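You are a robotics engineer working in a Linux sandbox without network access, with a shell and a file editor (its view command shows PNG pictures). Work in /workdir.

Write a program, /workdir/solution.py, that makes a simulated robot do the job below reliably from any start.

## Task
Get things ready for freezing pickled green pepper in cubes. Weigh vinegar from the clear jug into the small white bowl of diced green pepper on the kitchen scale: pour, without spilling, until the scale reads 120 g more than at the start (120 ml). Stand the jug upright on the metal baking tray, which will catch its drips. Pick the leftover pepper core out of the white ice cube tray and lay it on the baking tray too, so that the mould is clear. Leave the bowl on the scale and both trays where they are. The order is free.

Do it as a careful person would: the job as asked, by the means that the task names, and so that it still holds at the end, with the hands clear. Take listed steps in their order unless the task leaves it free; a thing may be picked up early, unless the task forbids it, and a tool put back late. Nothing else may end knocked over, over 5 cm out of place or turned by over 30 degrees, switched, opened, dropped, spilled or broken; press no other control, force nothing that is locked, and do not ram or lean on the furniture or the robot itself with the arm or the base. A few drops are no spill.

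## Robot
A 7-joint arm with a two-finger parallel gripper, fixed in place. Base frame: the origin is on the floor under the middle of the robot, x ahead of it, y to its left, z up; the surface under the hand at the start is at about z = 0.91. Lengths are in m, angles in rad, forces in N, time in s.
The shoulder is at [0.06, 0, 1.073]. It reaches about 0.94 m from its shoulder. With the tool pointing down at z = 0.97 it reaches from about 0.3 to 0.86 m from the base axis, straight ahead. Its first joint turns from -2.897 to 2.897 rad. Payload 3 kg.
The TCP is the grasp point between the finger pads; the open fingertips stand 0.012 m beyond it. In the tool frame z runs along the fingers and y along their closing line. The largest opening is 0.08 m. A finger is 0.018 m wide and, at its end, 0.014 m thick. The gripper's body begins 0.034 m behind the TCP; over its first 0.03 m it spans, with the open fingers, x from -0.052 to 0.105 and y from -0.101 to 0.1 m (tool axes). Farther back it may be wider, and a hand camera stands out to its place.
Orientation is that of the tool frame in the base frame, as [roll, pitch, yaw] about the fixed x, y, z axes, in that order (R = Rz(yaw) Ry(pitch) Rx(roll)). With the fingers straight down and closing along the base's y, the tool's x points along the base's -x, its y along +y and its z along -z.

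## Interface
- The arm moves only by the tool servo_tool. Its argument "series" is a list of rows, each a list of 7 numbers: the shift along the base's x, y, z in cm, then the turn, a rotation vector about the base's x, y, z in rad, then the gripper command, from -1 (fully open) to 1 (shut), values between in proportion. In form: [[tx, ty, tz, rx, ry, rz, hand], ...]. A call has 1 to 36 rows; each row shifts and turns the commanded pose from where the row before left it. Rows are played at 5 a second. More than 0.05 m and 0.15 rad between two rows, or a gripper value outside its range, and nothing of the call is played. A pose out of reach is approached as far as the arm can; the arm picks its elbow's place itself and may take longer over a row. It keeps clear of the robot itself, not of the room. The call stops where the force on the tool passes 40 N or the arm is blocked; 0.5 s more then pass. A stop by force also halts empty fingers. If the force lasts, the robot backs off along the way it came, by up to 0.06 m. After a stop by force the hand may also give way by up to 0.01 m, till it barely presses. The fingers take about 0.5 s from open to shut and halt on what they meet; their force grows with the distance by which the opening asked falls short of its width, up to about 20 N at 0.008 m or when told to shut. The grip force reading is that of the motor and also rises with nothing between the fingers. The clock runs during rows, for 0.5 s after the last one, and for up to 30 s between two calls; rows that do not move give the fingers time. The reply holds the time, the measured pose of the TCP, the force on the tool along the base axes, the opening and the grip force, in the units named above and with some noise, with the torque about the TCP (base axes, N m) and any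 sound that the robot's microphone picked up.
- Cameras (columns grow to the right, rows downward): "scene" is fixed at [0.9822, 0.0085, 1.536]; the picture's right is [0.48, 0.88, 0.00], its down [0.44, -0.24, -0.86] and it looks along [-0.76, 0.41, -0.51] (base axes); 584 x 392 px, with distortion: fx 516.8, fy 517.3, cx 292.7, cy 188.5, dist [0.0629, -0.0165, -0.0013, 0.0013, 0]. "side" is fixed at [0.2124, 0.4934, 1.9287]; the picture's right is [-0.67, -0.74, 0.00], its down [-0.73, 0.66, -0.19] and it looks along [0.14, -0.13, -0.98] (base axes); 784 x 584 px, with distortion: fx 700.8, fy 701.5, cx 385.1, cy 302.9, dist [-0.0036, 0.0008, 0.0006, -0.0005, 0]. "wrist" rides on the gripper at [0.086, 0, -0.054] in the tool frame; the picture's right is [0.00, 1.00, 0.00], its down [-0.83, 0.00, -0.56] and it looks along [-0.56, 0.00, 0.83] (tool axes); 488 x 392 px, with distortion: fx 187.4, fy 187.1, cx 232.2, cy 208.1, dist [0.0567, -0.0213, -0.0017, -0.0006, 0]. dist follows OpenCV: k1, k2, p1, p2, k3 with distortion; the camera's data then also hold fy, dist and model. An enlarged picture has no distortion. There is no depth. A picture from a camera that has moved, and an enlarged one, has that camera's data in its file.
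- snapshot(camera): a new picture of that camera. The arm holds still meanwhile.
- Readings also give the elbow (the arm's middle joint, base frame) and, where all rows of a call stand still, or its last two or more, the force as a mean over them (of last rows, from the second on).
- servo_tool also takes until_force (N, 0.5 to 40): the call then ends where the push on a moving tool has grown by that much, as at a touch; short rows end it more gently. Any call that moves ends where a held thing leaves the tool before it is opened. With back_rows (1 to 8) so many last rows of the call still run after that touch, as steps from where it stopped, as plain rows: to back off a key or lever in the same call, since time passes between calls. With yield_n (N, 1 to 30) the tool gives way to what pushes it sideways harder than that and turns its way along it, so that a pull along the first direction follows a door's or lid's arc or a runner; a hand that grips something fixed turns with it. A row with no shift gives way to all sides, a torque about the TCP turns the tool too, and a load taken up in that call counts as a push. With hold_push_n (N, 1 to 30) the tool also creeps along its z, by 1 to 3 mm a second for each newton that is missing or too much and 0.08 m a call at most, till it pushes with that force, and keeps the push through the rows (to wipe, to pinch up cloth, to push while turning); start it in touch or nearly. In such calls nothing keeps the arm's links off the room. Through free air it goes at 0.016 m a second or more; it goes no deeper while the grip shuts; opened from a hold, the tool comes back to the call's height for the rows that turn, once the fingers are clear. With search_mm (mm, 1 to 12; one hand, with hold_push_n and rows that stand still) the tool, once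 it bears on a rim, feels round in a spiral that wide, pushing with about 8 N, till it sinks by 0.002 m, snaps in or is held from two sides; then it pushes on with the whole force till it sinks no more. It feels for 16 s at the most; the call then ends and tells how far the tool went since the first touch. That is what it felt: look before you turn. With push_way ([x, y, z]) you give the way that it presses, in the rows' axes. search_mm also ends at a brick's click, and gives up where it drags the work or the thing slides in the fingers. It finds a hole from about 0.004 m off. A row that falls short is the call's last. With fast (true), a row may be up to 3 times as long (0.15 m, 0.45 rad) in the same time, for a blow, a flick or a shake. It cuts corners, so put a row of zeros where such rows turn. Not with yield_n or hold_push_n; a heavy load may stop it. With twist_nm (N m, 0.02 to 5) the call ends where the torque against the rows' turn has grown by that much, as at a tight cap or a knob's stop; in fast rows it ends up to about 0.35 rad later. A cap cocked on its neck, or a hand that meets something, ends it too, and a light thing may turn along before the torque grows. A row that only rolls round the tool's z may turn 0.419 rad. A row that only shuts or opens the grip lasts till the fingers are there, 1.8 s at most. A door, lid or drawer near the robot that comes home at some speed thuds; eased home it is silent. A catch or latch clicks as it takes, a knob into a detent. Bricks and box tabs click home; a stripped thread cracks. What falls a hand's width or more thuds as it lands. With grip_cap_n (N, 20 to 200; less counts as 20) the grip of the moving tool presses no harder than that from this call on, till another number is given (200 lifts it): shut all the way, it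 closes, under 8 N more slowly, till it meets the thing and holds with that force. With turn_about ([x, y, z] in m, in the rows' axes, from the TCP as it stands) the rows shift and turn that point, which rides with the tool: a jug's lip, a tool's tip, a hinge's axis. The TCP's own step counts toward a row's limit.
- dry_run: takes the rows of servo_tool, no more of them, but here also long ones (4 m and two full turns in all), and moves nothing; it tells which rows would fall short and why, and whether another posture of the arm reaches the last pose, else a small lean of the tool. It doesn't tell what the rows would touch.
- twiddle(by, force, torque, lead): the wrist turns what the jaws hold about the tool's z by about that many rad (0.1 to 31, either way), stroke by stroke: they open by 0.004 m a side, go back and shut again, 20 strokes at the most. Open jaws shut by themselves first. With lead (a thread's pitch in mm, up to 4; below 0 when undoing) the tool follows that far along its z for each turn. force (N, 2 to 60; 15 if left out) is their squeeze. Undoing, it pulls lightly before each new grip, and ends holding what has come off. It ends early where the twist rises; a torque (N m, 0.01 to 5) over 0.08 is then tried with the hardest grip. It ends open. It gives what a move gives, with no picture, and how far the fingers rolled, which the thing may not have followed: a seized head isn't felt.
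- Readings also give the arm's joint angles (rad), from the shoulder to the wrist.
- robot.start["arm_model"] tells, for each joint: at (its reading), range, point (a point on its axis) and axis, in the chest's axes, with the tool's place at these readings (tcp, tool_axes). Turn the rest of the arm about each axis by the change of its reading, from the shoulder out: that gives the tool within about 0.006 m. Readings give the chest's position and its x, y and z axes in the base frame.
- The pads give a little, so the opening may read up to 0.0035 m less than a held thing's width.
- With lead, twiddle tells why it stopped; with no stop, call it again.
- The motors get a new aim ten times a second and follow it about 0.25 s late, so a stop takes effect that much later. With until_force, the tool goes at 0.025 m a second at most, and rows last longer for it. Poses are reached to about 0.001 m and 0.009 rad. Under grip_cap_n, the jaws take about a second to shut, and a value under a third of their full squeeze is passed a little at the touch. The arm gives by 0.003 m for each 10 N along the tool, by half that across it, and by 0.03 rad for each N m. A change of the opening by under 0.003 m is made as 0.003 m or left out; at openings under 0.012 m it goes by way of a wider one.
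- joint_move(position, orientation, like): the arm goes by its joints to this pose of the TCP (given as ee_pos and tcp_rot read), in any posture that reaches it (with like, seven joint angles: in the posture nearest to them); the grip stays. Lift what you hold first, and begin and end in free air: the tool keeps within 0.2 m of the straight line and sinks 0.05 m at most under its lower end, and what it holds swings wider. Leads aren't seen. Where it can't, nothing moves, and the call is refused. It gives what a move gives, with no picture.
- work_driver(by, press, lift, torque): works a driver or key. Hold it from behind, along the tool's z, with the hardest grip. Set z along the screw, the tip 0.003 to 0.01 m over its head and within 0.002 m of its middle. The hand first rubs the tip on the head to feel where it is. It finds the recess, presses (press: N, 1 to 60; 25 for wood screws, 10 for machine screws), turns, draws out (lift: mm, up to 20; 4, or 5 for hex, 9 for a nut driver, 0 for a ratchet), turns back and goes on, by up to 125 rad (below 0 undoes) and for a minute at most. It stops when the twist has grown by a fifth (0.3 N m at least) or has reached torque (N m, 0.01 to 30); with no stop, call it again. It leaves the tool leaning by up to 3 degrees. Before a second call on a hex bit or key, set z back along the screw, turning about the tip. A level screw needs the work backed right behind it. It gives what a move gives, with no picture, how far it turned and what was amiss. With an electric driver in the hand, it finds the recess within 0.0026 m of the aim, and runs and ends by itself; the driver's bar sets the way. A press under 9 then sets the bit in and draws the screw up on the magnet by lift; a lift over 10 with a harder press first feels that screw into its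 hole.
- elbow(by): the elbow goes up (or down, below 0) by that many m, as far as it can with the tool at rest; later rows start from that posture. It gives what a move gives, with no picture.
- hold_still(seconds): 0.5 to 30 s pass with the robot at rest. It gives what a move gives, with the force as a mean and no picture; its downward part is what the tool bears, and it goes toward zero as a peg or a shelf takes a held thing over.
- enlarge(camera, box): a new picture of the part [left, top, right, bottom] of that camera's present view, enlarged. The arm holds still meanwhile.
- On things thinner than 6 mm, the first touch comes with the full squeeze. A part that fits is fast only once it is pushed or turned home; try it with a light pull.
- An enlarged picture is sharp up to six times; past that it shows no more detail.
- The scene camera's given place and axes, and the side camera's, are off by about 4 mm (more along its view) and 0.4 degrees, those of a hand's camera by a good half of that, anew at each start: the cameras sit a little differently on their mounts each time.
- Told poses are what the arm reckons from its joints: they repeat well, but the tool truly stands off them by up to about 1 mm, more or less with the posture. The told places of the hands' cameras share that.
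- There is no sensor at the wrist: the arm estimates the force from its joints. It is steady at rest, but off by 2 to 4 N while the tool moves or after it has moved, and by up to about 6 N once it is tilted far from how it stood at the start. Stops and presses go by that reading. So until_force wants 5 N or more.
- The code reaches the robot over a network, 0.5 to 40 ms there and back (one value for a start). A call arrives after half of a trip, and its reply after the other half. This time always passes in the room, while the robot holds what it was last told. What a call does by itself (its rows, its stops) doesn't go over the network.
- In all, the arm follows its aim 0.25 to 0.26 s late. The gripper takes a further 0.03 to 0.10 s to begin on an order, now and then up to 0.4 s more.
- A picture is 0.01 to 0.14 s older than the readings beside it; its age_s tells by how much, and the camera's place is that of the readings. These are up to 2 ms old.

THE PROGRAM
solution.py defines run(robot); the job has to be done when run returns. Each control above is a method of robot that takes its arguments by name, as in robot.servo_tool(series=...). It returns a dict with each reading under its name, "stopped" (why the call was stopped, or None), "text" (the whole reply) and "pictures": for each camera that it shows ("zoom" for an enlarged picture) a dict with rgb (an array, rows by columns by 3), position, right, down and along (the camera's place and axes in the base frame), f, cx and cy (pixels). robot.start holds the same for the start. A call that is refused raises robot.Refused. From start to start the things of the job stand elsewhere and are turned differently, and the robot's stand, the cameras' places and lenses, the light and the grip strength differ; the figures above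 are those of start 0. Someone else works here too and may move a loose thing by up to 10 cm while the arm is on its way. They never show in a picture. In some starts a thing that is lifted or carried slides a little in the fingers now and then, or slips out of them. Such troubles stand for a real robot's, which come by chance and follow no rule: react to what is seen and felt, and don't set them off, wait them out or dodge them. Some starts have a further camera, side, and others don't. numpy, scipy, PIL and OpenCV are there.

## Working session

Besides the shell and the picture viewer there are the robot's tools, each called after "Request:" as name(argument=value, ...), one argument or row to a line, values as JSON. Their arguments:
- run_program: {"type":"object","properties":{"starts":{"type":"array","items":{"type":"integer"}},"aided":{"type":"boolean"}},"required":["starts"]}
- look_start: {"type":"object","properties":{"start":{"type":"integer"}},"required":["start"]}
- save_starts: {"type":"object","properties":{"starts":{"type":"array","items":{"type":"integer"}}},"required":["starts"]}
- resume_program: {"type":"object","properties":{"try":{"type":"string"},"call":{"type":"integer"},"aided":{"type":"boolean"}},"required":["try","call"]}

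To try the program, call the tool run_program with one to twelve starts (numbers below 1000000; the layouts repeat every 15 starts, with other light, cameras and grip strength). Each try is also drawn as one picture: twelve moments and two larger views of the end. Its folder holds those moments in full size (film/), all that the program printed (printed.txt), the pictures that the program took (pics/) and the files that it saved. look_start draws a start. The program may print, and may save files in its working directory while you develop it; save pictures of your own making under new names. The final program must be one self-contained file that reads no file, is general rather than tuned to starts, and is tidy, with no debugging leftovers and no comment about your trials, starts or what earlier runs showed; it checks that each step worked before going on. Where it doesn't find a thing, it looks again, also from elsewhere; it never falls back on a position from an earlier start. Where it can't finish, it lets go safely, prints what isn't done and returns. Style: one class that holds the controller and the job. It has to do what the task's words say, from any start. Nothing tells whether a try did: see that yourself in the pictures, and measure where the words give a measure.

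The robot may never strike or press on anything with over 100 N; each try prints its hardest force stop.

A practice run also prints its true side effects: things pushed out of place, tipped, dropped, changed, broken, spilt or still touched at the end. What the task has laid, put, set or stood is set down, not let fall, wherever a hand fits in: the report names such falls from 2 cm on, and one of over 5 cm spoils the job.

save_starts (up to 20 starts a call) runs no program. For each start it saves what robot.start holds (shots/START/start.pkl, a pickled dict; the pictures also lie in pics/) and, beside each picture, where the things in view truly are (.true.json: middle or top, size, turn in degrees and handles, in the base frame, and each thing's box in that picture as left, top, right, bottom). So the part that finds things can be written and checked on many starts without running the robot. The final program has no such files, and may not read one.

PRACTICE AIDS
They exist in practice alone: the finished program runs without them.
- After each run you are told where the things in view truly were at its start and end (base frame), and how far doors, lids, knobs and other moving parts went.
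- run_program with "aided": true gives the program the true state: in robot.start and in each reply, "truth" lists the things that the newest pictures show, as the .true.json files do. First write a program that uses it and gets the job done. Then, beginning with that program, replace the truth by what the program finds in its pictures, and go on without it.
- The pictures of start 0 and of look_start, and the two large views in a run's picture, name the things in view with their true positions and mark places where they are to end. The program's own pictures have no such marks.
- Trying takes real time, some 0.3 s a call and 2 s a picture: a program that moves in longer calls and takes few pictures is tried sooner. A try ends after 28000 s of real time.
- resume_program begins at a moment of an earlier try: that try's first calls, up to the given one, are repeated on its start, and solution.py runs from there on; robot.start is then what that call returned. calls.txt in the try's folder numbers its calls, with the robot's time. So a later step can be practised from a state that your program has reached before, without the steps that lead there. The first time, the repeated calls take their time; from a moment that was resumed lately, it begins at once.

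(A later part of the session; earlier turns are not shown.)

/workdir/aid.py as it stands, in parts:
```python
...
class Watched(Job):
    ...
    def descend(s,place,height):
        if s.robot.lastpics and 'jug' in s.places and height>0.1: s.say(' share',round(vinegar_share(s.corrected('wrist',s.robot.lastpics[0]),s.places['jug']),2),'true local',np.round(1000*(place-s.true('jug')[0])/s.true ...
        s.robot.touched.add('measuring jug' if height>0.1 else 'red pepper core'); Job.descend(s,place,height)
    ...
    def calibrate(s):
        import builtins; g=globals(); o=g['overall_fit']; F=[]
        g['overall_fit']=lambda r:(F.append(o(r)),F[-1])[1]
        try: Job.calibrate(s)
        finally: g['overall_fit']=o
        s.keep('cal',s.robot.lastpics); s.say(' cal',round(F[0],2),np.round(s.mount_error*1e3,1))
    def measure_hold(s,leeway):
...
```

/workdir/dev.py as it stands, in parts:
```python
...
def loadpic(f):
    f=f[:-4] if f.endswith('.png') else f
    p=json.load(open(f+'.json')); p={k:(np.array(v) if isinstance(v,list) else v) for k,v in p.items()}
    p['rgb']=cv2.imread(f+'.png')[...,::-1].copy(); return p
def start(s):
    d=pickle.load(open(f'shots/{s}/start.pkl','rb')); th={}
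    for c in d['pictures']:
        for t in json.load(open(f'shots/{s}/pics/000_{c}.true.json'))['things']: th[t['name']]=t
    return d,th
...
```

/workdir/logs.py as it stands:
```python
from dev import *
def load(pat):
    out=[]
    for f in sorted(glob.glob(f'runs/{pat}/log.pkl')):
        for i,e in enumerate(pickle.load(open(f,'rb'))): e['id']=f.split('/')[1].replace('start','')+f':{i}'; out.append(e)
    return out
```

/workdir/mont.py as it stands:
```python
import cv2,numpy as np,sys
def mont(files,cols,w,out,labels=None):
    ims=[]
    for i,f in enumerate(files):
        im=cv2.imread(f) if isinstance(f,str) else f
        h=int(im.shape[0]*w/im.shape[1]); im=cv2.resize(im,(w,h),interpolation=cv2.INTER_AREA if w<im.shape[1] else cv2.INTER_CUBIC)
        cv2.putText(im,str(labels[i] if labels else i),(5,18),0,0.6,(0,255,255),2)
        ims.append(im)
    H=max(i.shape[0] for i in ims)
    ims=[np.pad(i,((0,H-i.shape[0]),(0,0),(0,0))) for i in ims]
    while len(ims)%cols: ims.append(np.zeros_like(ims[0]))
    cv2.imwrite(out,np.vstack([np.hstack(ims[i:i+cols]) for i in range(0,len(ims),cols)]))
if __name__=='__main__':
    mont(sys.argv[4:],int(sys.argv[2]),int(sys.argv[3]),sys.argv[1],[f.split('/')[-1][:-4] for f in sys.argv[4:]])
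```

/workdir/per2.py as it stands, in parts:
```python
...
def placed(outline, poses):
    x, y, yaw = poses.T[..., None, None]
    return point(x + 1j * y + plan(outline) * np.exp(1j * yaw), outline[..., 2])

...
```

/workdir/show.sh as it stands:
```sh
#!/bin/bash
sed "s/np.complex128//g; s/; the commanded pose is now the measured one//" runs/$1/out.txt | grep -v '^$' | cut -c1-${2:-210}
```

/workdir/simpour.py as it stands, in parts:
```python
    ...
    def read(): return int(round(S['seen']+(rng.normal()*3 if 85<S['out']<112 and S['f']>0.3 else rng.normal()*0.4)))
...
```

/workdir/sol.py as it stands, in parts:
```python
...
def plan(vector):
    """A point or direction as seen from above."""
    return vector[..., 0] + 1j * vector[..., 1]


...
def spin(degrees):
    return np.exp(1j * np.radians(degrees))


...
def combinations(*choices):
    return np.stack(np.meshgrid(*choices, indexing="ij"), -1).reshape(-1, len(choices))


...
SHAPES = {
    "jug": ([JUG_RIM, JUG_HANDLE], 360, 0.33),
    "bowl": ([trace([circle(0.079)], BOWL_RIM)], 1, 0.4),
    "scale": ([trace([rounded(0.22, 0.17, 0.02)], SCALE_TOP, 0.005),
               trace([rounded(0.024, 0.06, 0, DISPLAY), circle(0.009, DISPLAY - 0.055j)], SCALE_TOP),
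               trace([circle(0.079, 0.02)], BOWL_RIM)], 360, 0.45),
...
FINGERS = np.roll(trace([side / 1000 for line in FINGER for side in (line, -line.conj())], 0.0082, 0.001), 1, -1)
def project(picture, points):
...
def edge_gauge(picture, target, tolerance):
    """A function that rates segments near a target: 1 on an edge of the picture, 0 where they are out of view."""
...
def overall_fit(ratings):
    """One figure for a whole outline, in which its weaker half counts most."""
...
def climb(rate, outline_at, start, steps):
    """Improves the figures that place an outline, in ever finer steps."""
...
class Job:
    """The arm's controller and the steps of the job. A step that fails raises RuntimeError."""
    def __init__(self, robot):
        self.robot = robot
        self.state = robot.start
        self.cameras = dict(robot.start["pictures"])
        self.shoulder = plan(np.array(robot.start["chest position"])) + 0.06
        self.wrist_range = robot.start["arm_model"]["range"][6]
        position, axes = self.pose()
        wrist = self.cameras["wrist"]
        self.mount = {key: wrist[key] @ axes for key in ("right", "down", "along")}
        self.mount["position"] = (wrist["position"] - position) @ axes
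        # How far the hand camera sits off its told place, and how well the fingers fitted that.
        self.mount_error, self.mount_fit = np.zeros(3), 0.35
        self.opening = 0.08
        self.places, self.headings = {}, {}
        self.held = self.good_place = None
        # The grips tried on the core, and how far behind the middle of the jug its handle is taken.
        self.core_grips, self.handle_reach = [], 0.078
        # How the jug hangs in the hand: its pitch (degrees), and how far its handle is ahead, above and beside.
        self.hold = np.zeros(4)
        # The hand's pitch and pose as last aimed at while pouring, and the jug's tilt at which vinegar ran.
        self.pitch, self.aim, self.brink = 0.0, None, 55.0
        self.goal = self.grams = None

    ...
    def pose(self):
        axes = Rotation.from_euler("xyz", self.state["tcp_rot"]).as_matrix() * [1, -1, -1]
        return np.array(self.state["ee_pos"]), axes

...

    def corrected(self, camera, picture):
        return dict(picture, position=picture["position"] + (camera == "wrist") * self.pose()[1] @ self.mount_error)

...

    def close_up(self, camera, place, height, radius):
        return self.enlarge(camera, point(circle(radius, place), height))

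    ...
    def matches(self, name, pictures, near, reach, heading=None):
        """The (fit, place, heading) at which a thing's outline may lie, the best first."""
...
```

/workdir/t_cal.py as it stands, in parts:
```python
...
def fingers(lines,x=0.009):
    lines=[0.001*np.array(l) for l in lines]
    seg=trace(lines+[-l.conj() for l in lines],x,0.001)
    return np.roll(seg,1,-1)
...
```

View /workdir/v/m.png

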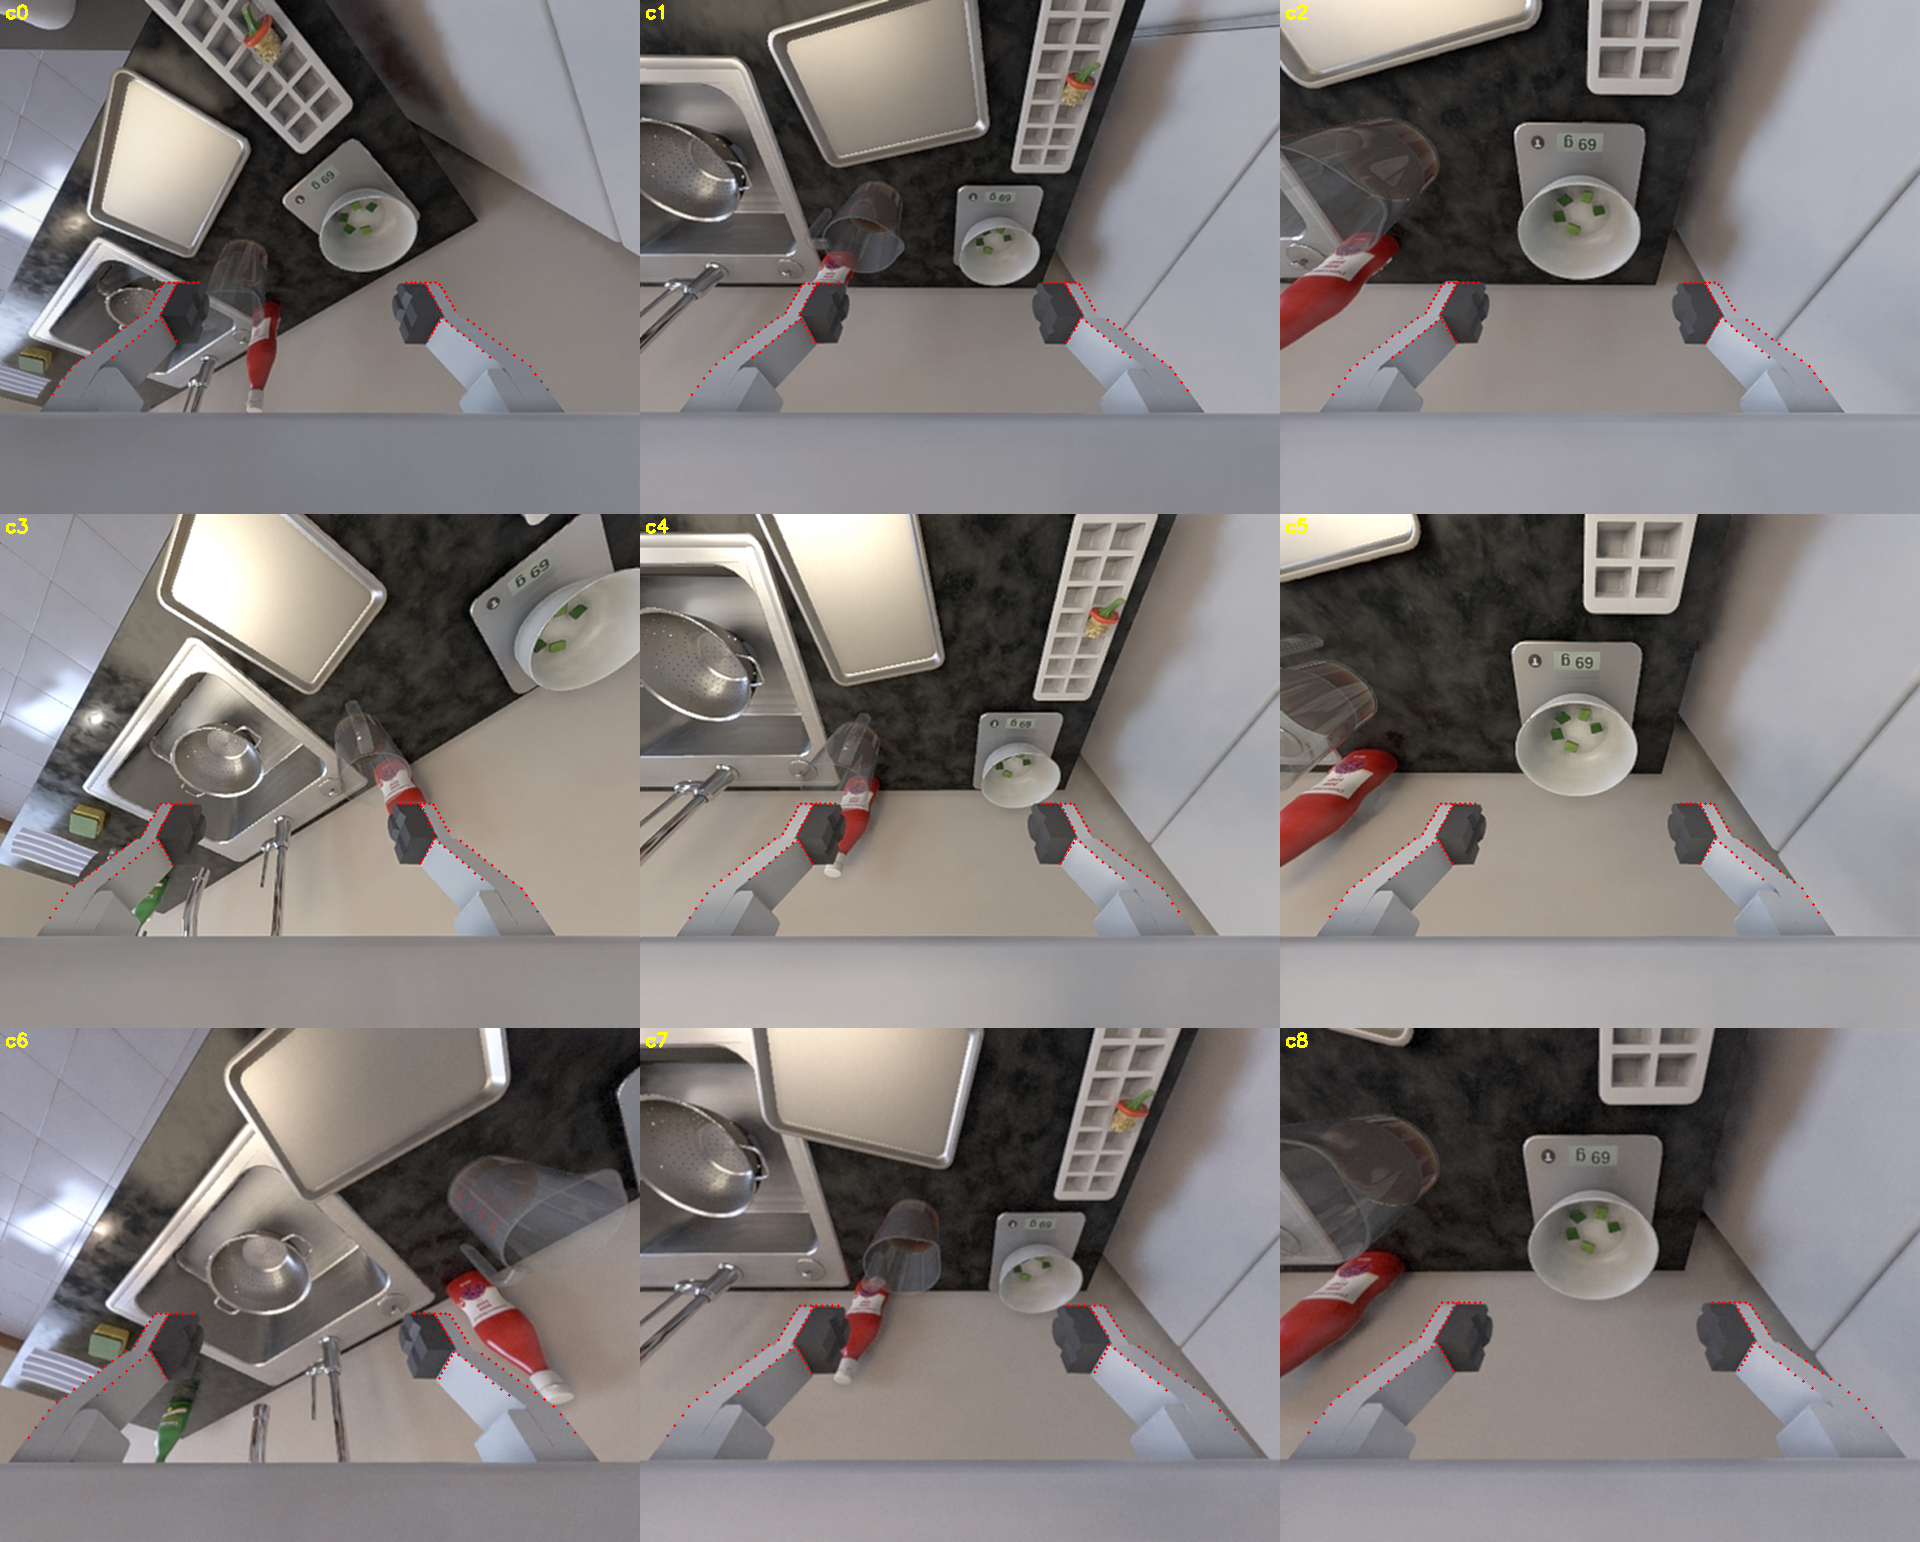

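```bash
cd /workdir; python3 - <<'E'
s=open('sol.py').read()
def rep(a,b,n=1):
    global s
    assert s.count(a)==n,(s.count(a),a)
    s=s.replace(a,b)
rep('''        # How far the hand camera sits off its told place, and how well the fingers fitted that.
        self.mount_error, self.mount_fit = np.zeros(3), 0.35
''','''        self.mount_fit = 0.35
''')
a=s.index('    def corrected('); b=s.index('    def close_up(')
s=s[:a]+'''    def placed(self, camera, picture):
        """A picture as taken now: the hand camera's place follows from the hand's pose and the camera's mount."""
        if camera != "wrist":
            return picture
        position, axes = self.pose()
        view = {key: axes @ vector for key, vector in self.mount.items()}
        return {**picture, **view, "position": position + view["position"]}

    def snapshot(self, camera):
        return self.placed(camera, self.robot.snapshot(camera=camera)["pictures"][camera])

    def enlarge(self, camera, points):
        """An enlarged picture that spans the points, or the whole view if they lie outside it."""
        view = self.placed(camera, self.cameras[camera])
        pixels = np.clip(project(view, points).reshape(-1, 2), 0, view["rgb"].shape[1::-1])
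        low, high = pixels.min(0), pixels.max(0)
        if (high - low).min() < 12:
            return self.snapshot(camera)
        reply = self.robot.enlarge(camera=camera, box=[int(x) for x in (*low, *high)])
        return self.placed(camera, reply["pictures"]["zoom"])

    def calibrate(self):
        """Corrects the hand camera's mount by how it shows the wide open fingers. The best fit so far counts."""
        position, axes = self.pose()

        def fingers_at(shifts):
            return position + (FINGERS - shifts[:, None, None]) @ axes.T

        picture, shifts = self.snapshot("wrist"), combinations(*[np.linspace(-0.0105, 0.0105, 15)] * 3)
        rough, fine = (edge_gauge(picture, position, tolerance) for tolerance in (0.001, 0.0003))
        shift = climb(rough, fingers_at, shifts[rough(fingers_at(shifts)).mean(-1).argmax()], [0.001] * 3)
        shift = climb(fine, fingers_at, shift, [0.0005] * 3)
        fit = overall_fit(fine(fingers_at(shift[None]))[0])
        if fit > self.mount_fit:
            self.mount["position"], self.mount_fit = self.mount["position"] + shift, fit

'''+s[b:]
open('sol.py','w').write(s)
s=open('aid.py').read()
s=s.replace("s.corrected(","s.placed(").replace("np.round(s.mount_error*1e3,1)","np.round(s.mount['position']*1e3,1)")
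open('aid.py','w').write(s)
E
cat > t_cal6.py <<'E'
from logs import *
from sol import *
from multiprocessing import Pool
def job(d,E):
    j=Job.__new__(Job); p=loadpic(d+'/pics/000_wrist.png'); pos,A=E[0]['pose']
    j.mount={k:p[k]@A for k in('right','down','along')}; j.mount['position']=(p['position']-pos)@A; j.mount_fit=.35
    j.pose=lambda:E[0]['pose']; j.snapshot=lambda c:j.placed(c,p); j.calibrate(); return j
def run(f):
    d=os.path.dirname(f)
    try: E=pickle.load(open(f,'rb'))
    except Exception: return None
    if not E or 'places' not in E[0] or not os.path.exists(d+'/pics/000_wrist.png') or E[0]['n']>1: return None
    j=job(d,E); out=[]
    for e in E:
        if e['kind']=='find' and e['name']=='jug' and e['reach']==0.012 and e['true'] and e['T']['measuring jug']['tilt']<1 and abs(e['near']-e['true'][0])<0.012:
            j.places=e['places']; j.headings=e['headings']; j.pose=lambda:e['pose']
            m=j.matches('jug',[j.placed('wrist',e['pics'][0])],e['near'],0.012,e['heading'])[0]
            z=(m[1]-e['true'][0])/plan(e['pose'][1][:,0]); out.append([z.real*1e3,z.imag*1e3,m[0],np.angle(m[2]/e['true'][1],deg=True)])
    return d,j.mount['position'],j.mount_fit,out
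if __name__=='__main__':
    seen={}
    for f in sorted(glob.glob('runs/0[2-5]*/log.pkl')): seen.setdefault(f.split('start')[1],[]).append(f)
    with Pool(2) as P: R=[r for r in P.map(run,[v[-1] for v in seen.values()]+[v[0] for v in seen.values() if len(v)>1]) if r and r[3]]
    for d,b,fit,out in R: print(d,np.round(b*1e3,1),round(fit,2),np.round(out,1).tolist())
    X=np.array([r[3][0] for r in R]); print(X.mean(0).round(2),X.std(0).round(2)); B=np.array([r[1] for r in R])*1e3; print(B.mean(0),B.std(0))
E
time python3 t_cal6.py
```

```text
runs/054_start1 [84.3  0.8 54.9] 0.65 [[0.1, -1.1, 0.7, -0.6], [-0.4, -1.4, 0.6, -0.5], [-0.1, 1.2, 0.6, 1.1]]
runs/031_start10 [85.   0.1 52. ] 0.78 [[-0.7, -0.1, 0.5, 1.3], [1.8, -0.2, 0.6, -0.4]]
runs/021_start11 [87.7  0.3 56.9] 0.68 [[-0.5, 1.8, 0.6, 1.3]]
runs/021_start9 [85.1  0.2 56.1] 0.79 [[1.0, 0.5, 0.6, 0.5]]
runs/054_start12 [87.2 -0.9 53.8] 0.67 [[-0.4, 1.6, 0.7, 0.7], [1.0, -1.1, 0.4, 0.1], [0.8, -1.3, 0.3, -15.6], [-0.1, -1.3, 0.4, -0.5]]
runs/025_start13 [85.1  1.3 57.7] 0.62 [[0.6, 0.5, 0.6, 1.0]]
runs/026_start14 [90.1 -0.  55.8] 0.59 [[-2.5, 1.5, 0.6, 1.6], [0.1, 0.6, 0.7, -0.4]]
runs/025_start15 [87.3 -0.3 56.5] 0.62 [[1.3, -1.1, 0.7, 0.3]]
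runs/022_start16 [86.  -1.7 53.8] 0.66 [[-0.2, -2.6, 0.4, -2.0]]
runs/022_start17 [86.5 -3.8 54.3] 0.72 [[0.8, -1.7, 0.6, -1.7]]
runs/026_start19 [83.1 -0.1 52.2] 0.72 [[-0.6, 1.5, 0.7, -0.9], [-0.4, 1.9, 0.7, 0.6]]
runs/026_start39 [83.8 -1.9 55.7] 0.86 [[0.8, 0.3, 0.8, 1.0]]
runs/026_start54 [84.6 -0.9 54.2] 0.8 [[0.4, -1.2, 0.7, -0.4]]
runs/026_start59 [86.1  0.8 49.5] 0.57 [[1.4, 1.0, 0.6, 2.5], [1.9, 0.1, 0.6, 0.8]]
runs/031_start20 [86.7  2.2 58.9] 0.56 [[0.6, -1.0, 0.6, -0.3]]
runs/034_start21 [89.1 -0.3 54.2] 0.64 [[-0.7, -1.3, 0.6, 0.2]]
runs/034_start22 [83.1  0.8 53.6] 0.65 [[0.8, 2.1, 0.8, 0.2]]
runs/034_start23 [84.9  0.4 49.8] 0.66 [[-0.1, 1.4, 0.7, 1.4]]
runs/034_start24 [84.4 -3.8 48.6] 0.8 [[-0.5, -1.2, 0.7, -0.5]]
runs/034_start25 [85.3  0.5 51.2] 0.8 [[-2.8, 1.1, 0.6, 1.0], [1.5, 0.7, 0.7, -0.3]]
runs/034_start26 [84.8 -2.4 53. ] 0.67 [[0.3, -1.4, 0.7, -0.8]]
runs/034_start28 [84.2 -1.2 53.9] 0.62 [[0.1, 0.2, 0.6, 0.6]]
runs/049_start30 [84.3 -0.4 50.8] 0.63 [[1.6, 1.3, 0.7, 0.6]]
runs/041_start33 [90.1 -1.4 59.8] 0.62 [[-0.6, -1.8, 0.7, 0.6], [0.3, -0.6, 0.7, -0.5], [0.7, -1.2, 0.5, -0.6]]
runs/049_start42 [88.7 -2.7 58.6] 0.67 [[0.4, 1.9, 0.7, 0.4]]
runs/049_start43 [87.5  0.4 52.2] 0.61 [[1.5, -1.1, 0.6, 0.7]]
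runs/049_start44 [84.5 -3.  54.6] 0.63 [[-0.5, -0.4, 0.6, 1.4], [1.2, -1.1, 0.7, -0.3]]
runs/049_start45 [85.2 -0.9 51.2] 0.67 [[0.2, 1.2, 0.7, 0.4]]
runs/049_start46 [89.7  1.6 57.1] 0.72 [[-0.4, -0.4, 0.7, -1.3]]
runs/053_start107 [80.   0.9 50. ] 0.64 [[0.5, -0.4, 0.7, -0.0]]
runs/051_start108 [87.6  0.3 52.2] 0.51 [[-0.3, -1.3, 0.7, 0.6], [-0.5, -0.1, 0.7, -0.7]]
runs/054_start7 [82.7  1.3 49.6] 0.61 [[0.0, 2.9, 0.8, 0.3], [-0.4, 0.8, 0.6, -0.1], [0.1, 2.4, 0.6, 1.4]]
runs/021_start1 [84.3  0.8 54.9] 0.65 [[1.1, -2.0, 0.5, -1.1]]
runs/021_start10 [85.   0.1 52. ] 0.78 [[-1.4, 0.2, 0.4, 2.0], [2.2, -1.0, 0.4, -0.6], [1.7, -1.3, 0.4, -1.0], [1.7, -0.8, 0.3, -0.6]]
runs/022_start12 [87.2 -0.9 53.8] 0.67 [[2.1, 1.3, 0.5, 0.2]]
runs/022_start13 [85.1  1.3 57.7] 0.62 [[0.2, 0.6, 0.5, 1.1]]
runs/022_start14 [90.1 -0.  55.8] 0.59 [[-1.4, 0.8, 0.4, 2.8], [2.6, 1.5, 0.4, -0.0], [2.3, 0.8, 0.3, 10.0], [1.1, 0.4, 0.3, 10.6], [1.7, 0.4, 0.3, 15.0], [1.8, 0.7, 0.3, 15.3], [1.0, 0.7, 0.4, -0.9]]
runs/022_start18 [86.7 -0.8 52.5] 0.62 [[0.8, 1.6, 0.6, 0.9], [0.2, 1.7, 0.3, -0.2], [0.1, -0.3, 0.4, 0.4]]
runs/034_start27 [89.8 -0.3 56.6] 0.64 [[0.1, 0.8, 0.7, 0.9], [0.8, 0.8, 0.6, 1.1]]
runs/041_start29 [86.2 -1.4 52.1] 0.74 [[-1.0, 0.1, 0.6, 1.3], [-0.4, 0.5, 0.6, 1.5], [0.2, -1.5, 0.7, -0.9]]
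runs/041_start30 [84.3 -0.4 50.8] 0.63 [[1.1, 1.2, 0.7, 0.6], [2.1, 1.3, 0.4, 1.1]]
runs/041_start31 [91.8 -1.  59.3] 0.71 [[0.1, -0.5, 0.7, -0.4]]
runs/041_start32 [89.3 -0.1 58.8] 0.49 [[4.4, -0.4, 0.7, 0.9], [4.1, -0.2, 0.7, 0.9]]
runs/041_start34 [84.4 -3.  52.5] 0.65 [[-3.4, 2.1, 0.7, 0.3], [-3.5, 2.1, 0.7, 0.1], [0.3, 2.9, 0.7, 1.1]]
runs/051_start107 [80.   0.9 50. ] 0.64 [[0.4, -0.1, 0.7, 0.1]]
[0.1  0.18 0.64 0.44] [1.27 1.29 0.1  0.98]
[85.97643032 -0.41731396 53.98702466] [2.54835795 1.38797271 2.93331222]
real	0m9.945s
user	0m15.015s
sys	0m2.944s
```

```bash
cd /workdir
cat > t_noside.py <<'E'
from dev import *
from sol import *
from multiprocessing import Pool
def one(s):
    d,th=start(s); j=Job.__new__(Job); j.places={}; j.headings={}; j.shoulder=0.06+0j
    b=th['small white bowl']; f=spin(b['yaw'])*-1j; c=complex(*b['centre'][:2])
    T=dict(scale=(c-.02*f,f),mould=(c+f*(-.3+.059j),f),tray=(complex(*th['tray']['top'][:2]),spin(th['tray']['yaw'])))
    out=[]
    for n in T:
        M=sorted([(round(float(m[0]),2),cam[:2],int(1000*abs(m[1]-T[n][0])),round(np.angle((m[2]/T[n][1])**(360/SHAPES[n][1]),deg=True))) for cam in ('scene','wrist') for m in j.matches(n,[d['pictures'][cam]],j.shoulder+.2,.85)],reverse=True)
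        good=[m for m in M if m[2]<25 and abs(m[3])<10]; bad=[m for m in M if m not in good]
        out.append((n,good[:1],bad[:1],'WRONG' if M[0] in bad and M[0][0]>SHAPES[n][2] else 'none' if M[0][0]<=SHAPES[n][2] else ''))
    return s,out
if __name__=='__main__':
    with Pool(2) as P:
        for s,o in P.imap(one,range(60)):
            print(s,*[x for x in o if x[3] or x[1][0][0]-x[2][0][0]<0.06])
E
time python3 t_noside.py
```

```text
0
1
2
3
4
5
6
7
8
9
10
11
12
13
14
15
16
17
18
19
20
21
22
23
24
25
26
27
28
29
30
31 ('mould', [(0.4, 'sc', 11, 0)], [(0.34, 'sc', 32, 1)], 'none')
32
33
34
35
36
37
38 ('mould', [(0.38, 'sc', 1, 0)], [(0.34, 'sc', 33, -1)], 'none')
39
40
41
42
43
44
45
46
47
48
49
50
51 ('mould', [], [(0.2, 'wr', 734, -170)], 'none')
52 ('scale', [(0.44, 'sc', 17, 0)], [(0.34, 'sc', 46, 168)], 'none')
53
54
55
56
57
58
59
real	2m54.638s
user	5m32.158s
sys	0m9.152s
```

```bash
cd /workdir; cat > exp_noside.py <<'E'

_init2=Job.__init__
def init2(s,robot):
    robot.start['pictures']={k:v for k,v in robot.start['pictures'].items() if k!='side'}
    _init2(s,robot)
Job.__init__=init2
E
cat sol.py aid.py exp_noside.py > solution.py
```

```text
(no output)
```

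Request:
run_program(
  starts=[31,38,51,52],
  aided=true,
)

```text
start 31: the program ran to its end; ended at 621 s after 676 calls; force stops 0; side effects: jug tipped; spilled 259 ml or g; something was spilt; picture: runs/055_start31/film.png
truly, at the start (base frame, m): measuring jug middle [0.552, 0.332, 0.982], turned -43.0 degrees; small white bowl middle [0.421, 0.577, 0.961], turned 135.0 degrees; tray top [0.356, 0.222, 0.914], turned -32.0 degrees; red pepper core middle [0.147, 0.414, 0.958], turned -140.0 degrees; dish soap flip lid middle [0.732, 0.379, 1.129], turned to -0.0 degrees (shut 0.0, open 150.0); baking tray middle [0.356, 0.222, 0.919], turned -32.0 degrees; dish soap middle [0.733, 0.379, 1.016], turned -45.0 degrees; kitchen scale tare button middle [0.385, 0.463, 0.929], slid to -0.0 (shut 0.0, open 0.002)
truly, at the end (base frame, m): measuring jug middle [0.607, 0.263, 0.961], turned -66.0 degrees; small white bowl middle [0.421, 0.577, 0.961], turned 135.0 degrees; tray top [0.351, 0.221, 0.914], turned -33.0 degrees; red pepper core middle [0.281, 0.266, 0.931], turned -142.0 degrees; dish soap flip lid middle [0.732, 0.379, 1.129], turned to -0.0 degrees (shut 0.0, open 150.0); dish soap middle [0.733, 0.379, 1.016], turned -45.0 degrees; tap spout middle [0.941, 0.12, 1.182], turned to -0.0 degrees (shut 0.0, open 60.0); plug middle [0.857, 0.305, 0.926], turned -45.0 degrees; baking tray middle [0.351, 0.221, 0.919], turned -33.0 degrees
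truly, parts that move: dish soap flip lid turns from 0 (shut) to 150 (open) degrees: -0 at the start, -0 to -0 on the way, -0 at the end; kitchen scale tare button slides from 0 (shut) to 2 (open) mm: -0 at the start, -0 to -0 on the way, -0 at the end; tap spout turns from 0 (shut) to 60 (open) degrees: 0 at the start, 0 to 0 on the way, -0 at the end; tap lever turns from 0 (shut) to 40 (open) degrees: -0 at the start, -0 to -0 on the way, -0 at the end
[60 67s] TROUBLE RuntimeError('stopped in row 10: the held thing left the tool; the commanded pose is now the measured one') play ['weigh_vinegar', 'f', 'lift_jug', 'move', 'play', 'play']
  MOVED tray 61 [0.356, 0.222, 0.914] [0.351, 0.221, 0.914]
  MOVED baking tray 61 [0.356, 0.222, 0.919] [0.351, 0.221, 0.919]
[132 128s] TROUBLE RuntimeError('the jug is not to be seen') locate ['weigh_vinegar', 'f', 'straighten_jug', 'locate']
[202 191s] TROUBLE RuntimeError('the jug is not to be seen') locate ['weigh_vinegar', 'f', 'straighten_jug', 'locate']
  ELBOW servo_tool 241 [0.363, -0.609, 0.588, 2.239, 0.323, 1.435, 0.035] [0.2365, 0.3659, 1.1899]
  ELBOW elbow 242 [0.738, -0.515, 0.305, 2.251, 0.152, 1.388, 0.194] [0.2369, 0.3652, 1.1898]
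[262 244s] TROUBLE RuntimeError('the jug is not to be seen') locate ['weigh_vinegar', 'f', 'straighten_jug', 'locate']
[317 296s] TROUBLE RuntimeError('the jug is not to be seen') locate ['weigh_vinegar', 'f', 'straighten_jug', 'locate']
[393 360s] TROUBLE RuntimeError('the jug is not to be seen') locate ['weigh_vinegar', 'f', 'straighten_jug', 'locate']
[471 432s] TROUBLE RuntimeError('the jug is not to be seen') locate ['weigh_vinegar', 'f', 'straighten_jug', 'locate']
  ELBOW servo_tool 493 [0.281, -0.592, 0.604, 1.92, 0.321, 1.726, 0.072] [0.2126, 0.3704, 1.2995]
  ELBOW elbow 494 [0.764, -0.473, 0.297, 1.932, 0.134, 1.67, 0.264] [0.213, 0.3701, 1.2995]
[544 497s] TROUBLE RuntimeError('the jug is not to be seen') locate ['weigh_vinegar', 'f', 'straighten_jug', 'locate']
[613 564s] TROUBLE RuntimeError('the jug is not to be seen') locate ['weigh_vinegar', 'f', 'straighten_jug', 'locate']
[675 620s] TROUBLE RuntimeError('the jug is not to be seen') locate ['weigh_vinegar', 'f', 'straighten_jug', 'locate']
Not done: weighing the vinegar and standing the jug on the baking tray (the jug is not to be seen).
The scale reads 0 g more than at the start.

start 38: the program ran to its end; ended at 151 s after 166 calls; force stops 0; side effects: none; picture: runs/055_start38/film.png
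truly, at the start (base frame, m): measuring jug middle [0.553, 0.351, 0.982], turned 148.0 degrees; small white bowl middle [0.477, 0.562, 0.961], turned 135.0 degrees; tray top [0.4, 0.187, 0.914], turned 135.0 degrees; red pepper core middle [0.203, 0.399, 0.958], turned -140.0 degrees; baking tray middle [0.4, 0.187, 0.919], turned 135.0 degrees; dish soap flip lid middle [0.788, 0.364, 1.129], turned to -0.0 degrees (shut 0.0, open 150.0); kitchen scale tare button middle [0.441, 0.448, 0.929], slid to -0.0 (shut 0.0, open 0.002); dish soap middle [0.788, 0.364, 1.016], turned -45.0 degrees
truly, at the end (base frame, m): measuring jug middle [0.451, 0.133, 0.986], turned -56.0 degrees; small white bowl middle [0.477, 0.562, 0.961], turned 135.0 degrees; tray top [0.4, 0.187, 0.914], turned 135.0 degrees; red pepper core middle [0.338, 0.246, 0.931], turned -140.0 degrees; baking tray middle [0.4, 0.187, 0.919], turned 135.0 degrees; kitchen scale tare button middle [0.441, 0.448, 0.929], slid to -0.0 (shut 0.0, open 0.002); dish soap flip lid middle [0.788, 0.364, 1.129], turned to -0.0 degrees (shut 0.0, open 150.0); ice cube tray middle [0.223, 0.392, 0.926], turned -135.0 degrees
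truly, parts that move: dish soap flip lid turns from 0 (shut) to 150 (open) degrees: -0 at the start, -0 to -0 on the way, -0 at the end; kitchen scale tare button slides from 0 (shut) to 2 (open) mm: -0 at the start, -0 to -0 on the way, -0 at the end; top sink unit drawer slides from 0 (shut) to 475 (open) mm: 0 at the start, 0 to 0 on the way, 0 at the end; second sink unit drawer slides from 0 (shut) to 475 (open) mm: 0 at the start, 0 to 0 on the way, 0 at the end
The scale reads 122 g more than at the start.

start 51: the program ran to its end; ended at 161 s after 175 calls; force stops 0; side effects: none; picture: runs/055_start51/film.png
truly, at the start (base frame, m): measuring jug middle [0.556, 0.308, 0.982], turned 138.0 degrees; small white bowl middle [0.374, 0.6, 0.961], turned 135.0 degrees; tray top [0.328, 0.195, 0.914], turned 133.0 degrees; red pepper core middle [0.1, 0.437, 0.958], turned -140.0 degrees; dish soap flip lid middle [0.685, 0.402, 1.129], turned to -0.0 degrees (shut 0.0, open 150.0); tap spout middle [0.905, 0.156, 1.182], turned to 0.0 degrees (shut 0.0, open 60.0); baking tray middle [0.328, 0.195, 0.919], turned 133.0 degrees
truly, at the end (base frame, m): measuring jug middle [0.377, 0.141, 0.986], turned -47.0 degrees; small white bowl middle [0.374, 0.6, 0.961], turned 135.0 degrees; tray top [0.328, 0.195, 0.914], turned 133.0 degrees; red pepper core middle [0.277, 0.265, 0.931], turned -144.0 degrees; baking tray middle [0.328, 0.195, 0.919], turned 133.0 degrees; dish soap flip lid middle [0.685, 0.402, 1.129], turned to -0.0 degrees (shut 0.0, open 150.0); dish soap middle [0.685, 0.402, 1.016], turned -45.0 degrees; kitchen scale tare button middle [0.338, 0.486, 0.929], slid to -0.0 (shut 0.0, open 0.002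)
truly, parts that move: dish soap flip lid turns from 0 (shut) to 150 (open) degrees: -0 at the start, -0 to -0 on the way, -0 at the end; tap spout turns from 0 (shut) to 60 (open) degrees: 0 at the start, 0 to 0 on the way, 0 at the end; kitchen scale tare button slides from 0 (shut) to 2 (open) mm: -0 at the start, -0 to -0 on the way, -0 at the end
  ELBOW servo_tool 17 [0.611, -0.545, 0.691, 2.164, 0.339, 1.417, 0.586] [0.1004, 0.4343, 1.1899]
  ELBOW elbow 18 [1.052, -0.424, 0.354, 2.173, 0.147, 1.367, 0.757] [0.1005, 0.4347, 1.1901]
The scale reads 120 g more than at the start.

start 52: the program ran to its end; ended at 246 s after 192 calls; force stops 0; side effects: none; picture: runs/055_start52/film.png
truly, at the start (base frame, m): measuring jug middle [0.547, 0.401, 0.982], turned 86.0 degrees; small white bowl middle [0.429, 0.646, 0.961], turned 135.0 degrees; tray top [0.351, 0.272, 0.914], turned 135.0 degrees; red pepper core middle [0.155, 0.483, 0.958], turned -140.0 degrees; ice cube tray middle [0.174, 0.477, 0.926], turned -135.0 degrees; kitchen scale tare button middle [0.392, 0.532, 0.929], slid to -0.0 (shut 0.0, open 0.002); freezer door middle [-0.233, 0.655, 1.265], turned to 0.0 degrees (shut 0.0, open 112.0); green pepper chunk middle [0.4, 0.633, 0.935], turned -149.0 degrees; baking tray middle [0.351, 0.272, 0.919], turned 135.0 degrees; green pepper chunk middle [0.427, 0.615, 0.935], turned -94.0 degrees; green pepper chunk middle [0.403, 0.663, 0.935], turned 152.0 degrees
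truly, at the end (base frame, m): measuring jug middle [0.401, 0.222, 0.986], turned -48.0 degrees; small white bowl middle [0.429, 0.646, 0.961], turned 135.0 degrees; tray top [0.351, 0.272, 0.914], turned 135.0 degrees; red pepper core middle [0.288, 0.331, 0.931], turned -132.0 degrees; baking tray middle [0.351, 0.272, 0.919], turned 135.0 degrees; kitchen scale tare button middle [0.392, 0.532, 0.929], slid to -0.0 (shut 0.0, open 0.002); dish soap flip lid middle [0.739, 0.448, 1.129], turned to -0.0 degrees (shut 0.0, open 150.0); ice cube tray middle [0.174, 0.477, 0.926], turned -135.0 degrees; top sink unit drawer middle [0.351, 0.393, 0.788], slid to 0.0 (shut 0.0, open 0.475)
truly, parts that move: kitchen scale tare button slides from 0 (shut) to 2 (open) mm: -0 at the start, -0 to -0 on the way, -0 at the end; freezer door turns from 0 (shut) to 112 (open) degrees: 0 at the start, 0 to 0 on the way, 0 at the end; dish soap flip lid turns from 0 (shut) to 150 (open) degrees: -0 at the start, -0 to -0 on the way, -0 at the end; top sink unit drawer slides from 0 (shut) to 475 (open) mm: 0 at the start, 0 to 0 on the way, 0 at the end; second sink unit drawer slides from 0 (shut) to 475 (open) mm: 0 at the start, 0 to 0 on the way, 0 at the end; third sink unit drawer slides from 0 (shut) to 475 (open) mm: 0 at the start, 0 to 0 on the way, 0 at the end
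  ELBOW servo_tool 2 [1.075, -0.92, -0.55, 2.077, -0.45, 1.876, 0.576] [0.3805, 0.0006, 1.2994]
  ELBOW servo_tool 5 [0.97, -1.101, -0.613, 2.046, -0.607, 2.028, 0.365] [0.3502, -0.1351, 1.2997]
  ELBOW servo_tool 11 [0.902, -1.328, -0.583, 1.998, -0.764, 2.264, 0.195] [0.2659, -0.2452, 1.2997]
[13 69s] TROUBLE RuntimeError('the scale or a tray is not to be seen') survey ['f', 'survey']
  ELBOW servo_tool 14 [0.902, -1.328, -0.581, 1.998, -0.764, 2.264, 0.195] [0.266, -0.2449, 1.2999]
  ELBOW servo_tool 16 [1.131, -0.946, -0.565, 2.07, -0.476, 1.899, 0.611] [0.3808, 0.0004, 1.3001]
  ELBOW servo_tool 19 [1.023, -1.134, -0.616, 2.04, -0.634, 2.059, 0.401] [0.35, -0.1357, 1.2995]
  ELBOW servo_tool 25 [1.243, -0.62, -0.564, 2.255, -0.318, 1.438, 0.812] [0.4095, 0.1948, 1.1895]
  ELBOW elbow 26 [0.88, -0.531, -0.295, 2.265, -0.15, 1.391, 0.651] [0.4094, 0.1953, 1.1898]
The scale reads 122 g more than at the start.
```

```bash
cd /workdir; ./show.sh 055_start31 220 | sed -n 30,62p; sed -n 52,64p runs/055_start31/calls.txt; echo; ./show.sh 055_start52 200 | head -60; grep -l "left the tool" runs/*/out.txt
```

```text
[46 49s]  match jug 0.12 [(0.76, 1, 2), (0.76, 1, 2), (0.28, 151, -179)]
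[48 49s]  bottle (0.073-0.353j)
[53 55s]  match jug 0.012 [(0.74, 0, 0)]
[56 57s]  share 1.0 true local (-78.4-0.3j)
[58 62s] lift_jug p [0.5995, 0.2877, 1.0355] w 0.0218 g 20.3 F [-1.5, 0.4, 1.0]
  !! 60 66.6 stopped in row 10: the held thing left the tool; the commanded pose is now the m [] [0.5821, 0.3049, 1.1113] [-1.1, -0.9, 0.5] [0.41, 0.147, 0.126, 1.777, -0.012, 1.216, 1.285]
[60 67s] TROUBLE RuntimeError('stopped in row 10: the held thing left the tool') play ['weigh_vinegar', 'f', 'lift_jug', 'move', 'play', 'play']
[60 67s] let_go p [0.5821, 0.3049, 1.1113] w 0.0118 g 0.0 F [-1.1, -0.9, 0.5]
  MOVED tray 61 [0.356, 0.222, 0.914] [0.351, 0.221, 0.914]
  MOVED baking tray 61 [0.356, 0.222, 0.919] [0.351, 0.221, 0.919]
[62 69s] straighten_jug p [0.582, 0.3048, 1.1901] w 0.0451 g 0.0 F [-1.9, 0.2, -1.3]
[64 71s]  match jug 0.12 [(0.21, 245, -47), (0.21, 186, -164), (0.18, 142, -133)]
[67 74s]  match jug 0.12 [(0.29, 66, -176), (0.28, 66, -175), (0.25, 164, -157)]
[69 75s]  match jug 0.12 [(0.21, 235, -140), (0.2, 25, -83), (0.19, 222, -39)]
[72 78s]  match jug 0.45 [(0.26, 314, 108), (0.25, 204, -138), (0.24, 312, -73)]
[75 80s]  match jug 0.45 [(0.31, 285, -160), (0.31, 285, -160), (0.25, 84, -32)]
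[78 82s]  match jug 0.45 [(0.25, 269, 35), (0.25, 181, 135), (0.22, 171, 123)]
[81 85s]  match jug 0.45 [(0.24, 348, 69), (0.23, 113, -54), (0.23, 353, 68)]
[84 88s]  match jug 0.45 [(0.32, 361, 78), (0.3, 355, 61), (0.27, 232, 156)]
[86 90s]  match jug 0.12 [(0.3, 425, 100), (0.26, 283, 0), (0.25, 398, -67)]
[89 92s]  match jug 0.12 [(0.26, 438, 72), (0.26, 438, 72), (0.25, 437, -95)]
[91 94s]  match jug 0.12 [(0.28, 337, 62), (0.28, 337, 63), (0.27, 372, -71)]
[94 96s]  match jug 0.12 [(0.26, 388, -67), (0.24, 337, 66), (0.22, 397, -71)]
[97 98s]  match jug 0.12 [(0.27, 410, 114), (0.23, 412, 96), (0.23, 346, -162)]
[100 100s]  match jug 0.12 [(0.33, 226, -101), (0.33, 226, -101), (0.27, 349, 77)]
[103 104s]  match jug 0.12 [(0.2, 189, -156), (0.2, 189, -156)]
[105 106s]  match jug 0.12 [(0.25, 392, -66), (0.23, 276, -1), (0.23, 351, 62)]
[107 108s]  match jug 0.12 [(0.24, 284, 3), (0.22, 287, 5), (0.19, 274, -7)]
[110 110s]  match jug 0.12 [(0.29, 392, 103), (0.25, 322, 61), (0.22, 382, 122)]
[112 111s]  match jug 0.12 [(0.25, 382, -68), (0.23, 343, 61), (0.23, 343, 61)]
[114 113s]  match jug 0.12 [(0.25, 396, 45), (0.24, 394, 45), (0.22, 190, 112)]
[116 114s]  match jug 0.12 [(0.29, 224, -104), (0.27, 342, 76), (0.24, 371, 119)]
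[119 117s]  match jug 0.12 [(0.25, 162, 85), (0.24, 162, 86), (0.2, 60, 45)]
52 54.7 s servo_tool
53 54.7 s enlarge
54 55.9 s servo_tool
55 56.6 s servo_tool
56 56.6 s snapshot
57 59.0 s servo_tool
58 61.7 s servo_tool
59 64.0 s servo_tool
60 66.6 s servo_tool
61 67.7 s servo_tool
62 68.6 s servo_tool
63 71.3 s servo_tool
64 71.3 s enlarge

[0 0s] survey p [0.1385, 0.4796, 1.2477] w 0.08 g 0.2 F [0.0, 0.0, 0.0]
[1 0s]  cal 0.68 [83.5  0.7 50.6]
[1 0s]  match mould 0.85 [(0.6, 17, 0), (0.6, 17, 0), (0.25, 40, 0)]
[1 0s]  match mould 0.85 [(0.82, 4, 0), (0.82, 4, 0), (0.42, 40, 0)]
[1 0s]  match tray 0.85 [(0.85, 14, 0), (0.85, 14, 0), (0.47, 335, -89)]
[1 0s]  match tray 0.85 [(0.83, 6, 0), (0.83, 6, 0), (0.31, 66, 0)]
[1 0s]  match scale 0.85 [(0.44, 17, 0), (0.34, 46, 168), (0.27, 10, 38)]
[1 0s]  match scale 0.85 [(0.4, 7, 0), (0.4, 7, 0), (0.4, 7, 0)]
  ELBOW servo_tool 2 [1.075, -0.92, -0.55, 2.077, -0.45, 1.876, 0.576] [0.3805, 0.0006, 1.2994]
[4 29s]  match scale 0.85 [(0.42, 17, 0), (0.34, 46, 167), (0.28, 47, -97)]
[4 29s]  match scale 0.85 [(0.31, 669, -49), (0.31, 694, 136), (0.3, 1043, 89)]
  ELBOW servo_tool 5 [0.97, -1.101, -0.613, 2.046, -0.607, 2.028, 0.365] [0.3502, -0.1351, 1.2997]
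[7 37s]  match scale 0.85 [(0.45, 17, 0), (0.35, 46, 168), (0.26, 362, -91)]
[7 37s]  match scale 0.85 [(0.29, 1148, 89), (0.27, 728, 90), (0.24, 692, -105)]
[10 51s]  match scale 0.85 [(0.45, 17, 0), (0.32, 46, 168), (0.29, 48, -95)]
[10 51s]  match scale 0.85 [(0.32, 658, 117), (0.32, 658, 117), (0.31, 630, -78)]
  ELBOW servo_tool 11 [0.902, -1.328, -0.583, 1.998, -0.764, 2.264, 0.195] [0.2659, -0.2452, 1.2997]
[13 69s]  match scale 0.85 [(0.44, 17, 0), (0.35, 46, 167), (0.29, 47, -97)]
[13 69s]  match scale 0.85 [(0.26, 1231, 93), (0.26, 1231, 93), (0.18, 1200, -91)]
[13 69s] TROUBLE RuntimeError('the scale or a tray is not to be seen') survey ['f', 'survey']
[13 69s] let_go p [0.2659, -0.2452, 1.2997] w 0.08 g 0.0 F [-0.1, 1.0, -0.2]
  ELBOW servo_tool 14 [0.902, -1.328, -0.581, 1.998, -0.764, 2.264, 0.195] [0.266, -0.2449, 1.2999]
[14 72s] survey p [0.266, -0.2449, 1.2999] w 0.08 g 0.0 F [-0.5, 0.7, -0.3]
[15 72s]  cal 0.66 [83.5  0.7 50.6]
[15 72s]  match scale 0.85 [(0.44, 17, 0), (0.34, 46, 168), (0.27, 10, 38)]
[15 72s]  match scale 0.85 [(0.4, 7, 0), (0.4, 7, 0), (0.4, 7, 0)]
  ELBOW servo_tool 16 [1.131, -0.946, -0.565, 2.07, -0.476, 1.899, 0.611] [0.3808, 0.0004, 1.3001]
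[18 85s]  match scale 0.85 [(0.44, 17, 0), (0.37, 46, 167), (0.31, 47, -96)]
[18 85s]  match scale 0.85 [(0.34, 660, -91), (0.32, 696, 135), (0.32, 696, 135)]
  ELBOW servo_tool 19 [1.023, -1.134, -0.616, 2.04, -0.634, 2.059, 0.401] [0.35, -0.1357, 1.2995]
[21 93s]  match scale 0.85 [(0.44, 17, 0), (0.34, 46, 167), (0.25, 9, 37)]
[21 93s]  match scale 0.85 [(0.28, 1149, 90), (0.25, 694, -100), (0.25, 694, -100)]
[24 106s]  match scale 0.85 [(0.46, 17, 0), (0.32, 46, 168), (0.29, 47, -96)]
[24 106s]  match scale 0.85 [(0.32, 656, 127), (0.32, 625, -111), (0.3, 630, -77)]
  ELBOW servo_tool 25 [1.243, -0.62, -0.564, 2.255, -0.318, 1.438, 0.812] [0.4095, 0.1948, 1.1895]
  ELBOW elbow 26 [0.88, -0.531, -0.295, 2.265, -0.15, 1.391, 0.651] [0.4094, 0.1953, 1.1898]
[30 114s]  cal 0.64 [83.5  0.7 50.6]
[31 114s]  match scale 0.12 [(0.7, 3, 0), (0.7, 3, 0), (0.36, 35, -180)]
[32 114s]  match mould 0.12 [(0.76, 2, 0), (0.76, 2, 0), (0.45, 36, 0)]
[33 114s]  match tray 0.12 [(0.89, 1, 0), (0.89, 1, 0), (0.26, 71, 0)]
[35 114s]  match jug 0.45 [(0.53, 4, -3), (0.4, 9, -173), (0.38, 25, 122)]
[36 114s]  match tray 0.12 [(0.89, 1, 0), (0.89, 1, 0), (0.89, 1, 0)]
[36 114s] pick_core p [0.319, 0.3712, 1.2998] w 0.08 g 0.0 F [-0.6, 0.1, -1.1]
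[38 120s]  core ((4+3j), -6) ([0.155, 0.483, 0.958], -140.0, 21) True
[39 120s]  match mould 0.12 [(0.74, 2, 0), (0.74, 2, 0), (0.51, 35, 0)]
[42 124s]  core ((4+1j), 11) ([0.155, 0.483, 0.958], -140.0, 21) True
  !! 48 130.6 stopped in row 2: the held thing left the tool; the commanded pose is now the me [] [0.1539, 0.4784, 0.9597] [0.2, -0.1, -0.4] [1.237, -0.019, 0.138, 2.409, 0.012, 0.749, 0.764]
[49 132s] lay_core p [0.1536, 0.4783, 0.9943] w 0.038 g 21.2 F [-0.2, 0.3, -0.3]
[50 135s] release_here p [0.2894, 0.3304, 0.9578] w 0.038 g 21.0 F [-0.2, -0.7, -0.3]
  !! 51 136.9 stopped in row 7: the force on the tool changed by as much as was asked; the com [] [0.2894, 0.3307, 0.9326] [-0.2, 0.0, -1.6] [1.026, -0.195, -0.066, 2.698, -0.01, 0.639, 0.368]
[54 141s] core_is_on_tray p [0.2889, 0.331, 1.1908] w 0.0619 g 0.1 F [0.1, -1.0, -0.3]
[57 142s]  core ((4+2j), 0) ([0.288, 0.331, 0.931], -132.0, 1) True
[58 142s]  match tray 0.12 [(0.88, 0, 0), (0.88, 0, 0), (0.27, 64, 90)]
[61 147s]  cal 0.63 [83.5  0.7 50.6]
[62 147s]  match scale 0.12 [(0.65, 1, 0), (0.65, 1, 0), (0.32, 37, 179)]
[62 147s] settle p [0.3412, 0.5596, 1.1889] w 0.0798 g 0.1 F [-0.1, -0.3, -1.1]
0.0:69 0.0:69 
[66 150s] grip_jug p [0.3412, 0.5595, 1.189] w 0.0798 g 0.1 F [-0.2, -0.4, -0.9]
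[68 152s]  match jug 0.12 [(0.65, 2, 0), (0.65, 2, 0), (0.19, 61, -171)]
[70 152s]  bottle (0.077-0.348j)
runs/021_start10/out.txt
runs/022_start18/out.txt
runs/026_start18/out.txt
runs/031_start18/out.txt
runs/033_start18/out.txt
runs/034_start27/out.txt
runs/041_start29/out.txt
runs/046_start29/out.txt
runs/046_start31/out.txt
runs/046_start32/out.txt
runs/046_start34/out.txt
runs/046_start35/out.txt
runs/047_start29/out.txt
runs/047_start31/out.txt
runs/047_start35/out.txt
runs/047_start36/out.txt
runs/048_start31/out.txt
runs/048_start38/out.txt
runs/048_start40/out.txt
runs/048_start41/out.txt
runs/049_start46/out.txt
runs/051_start108/out.txt
runs/055_start31/out.txt
runs/055_start38/out.txt
runs/055_start52/out.txt
```

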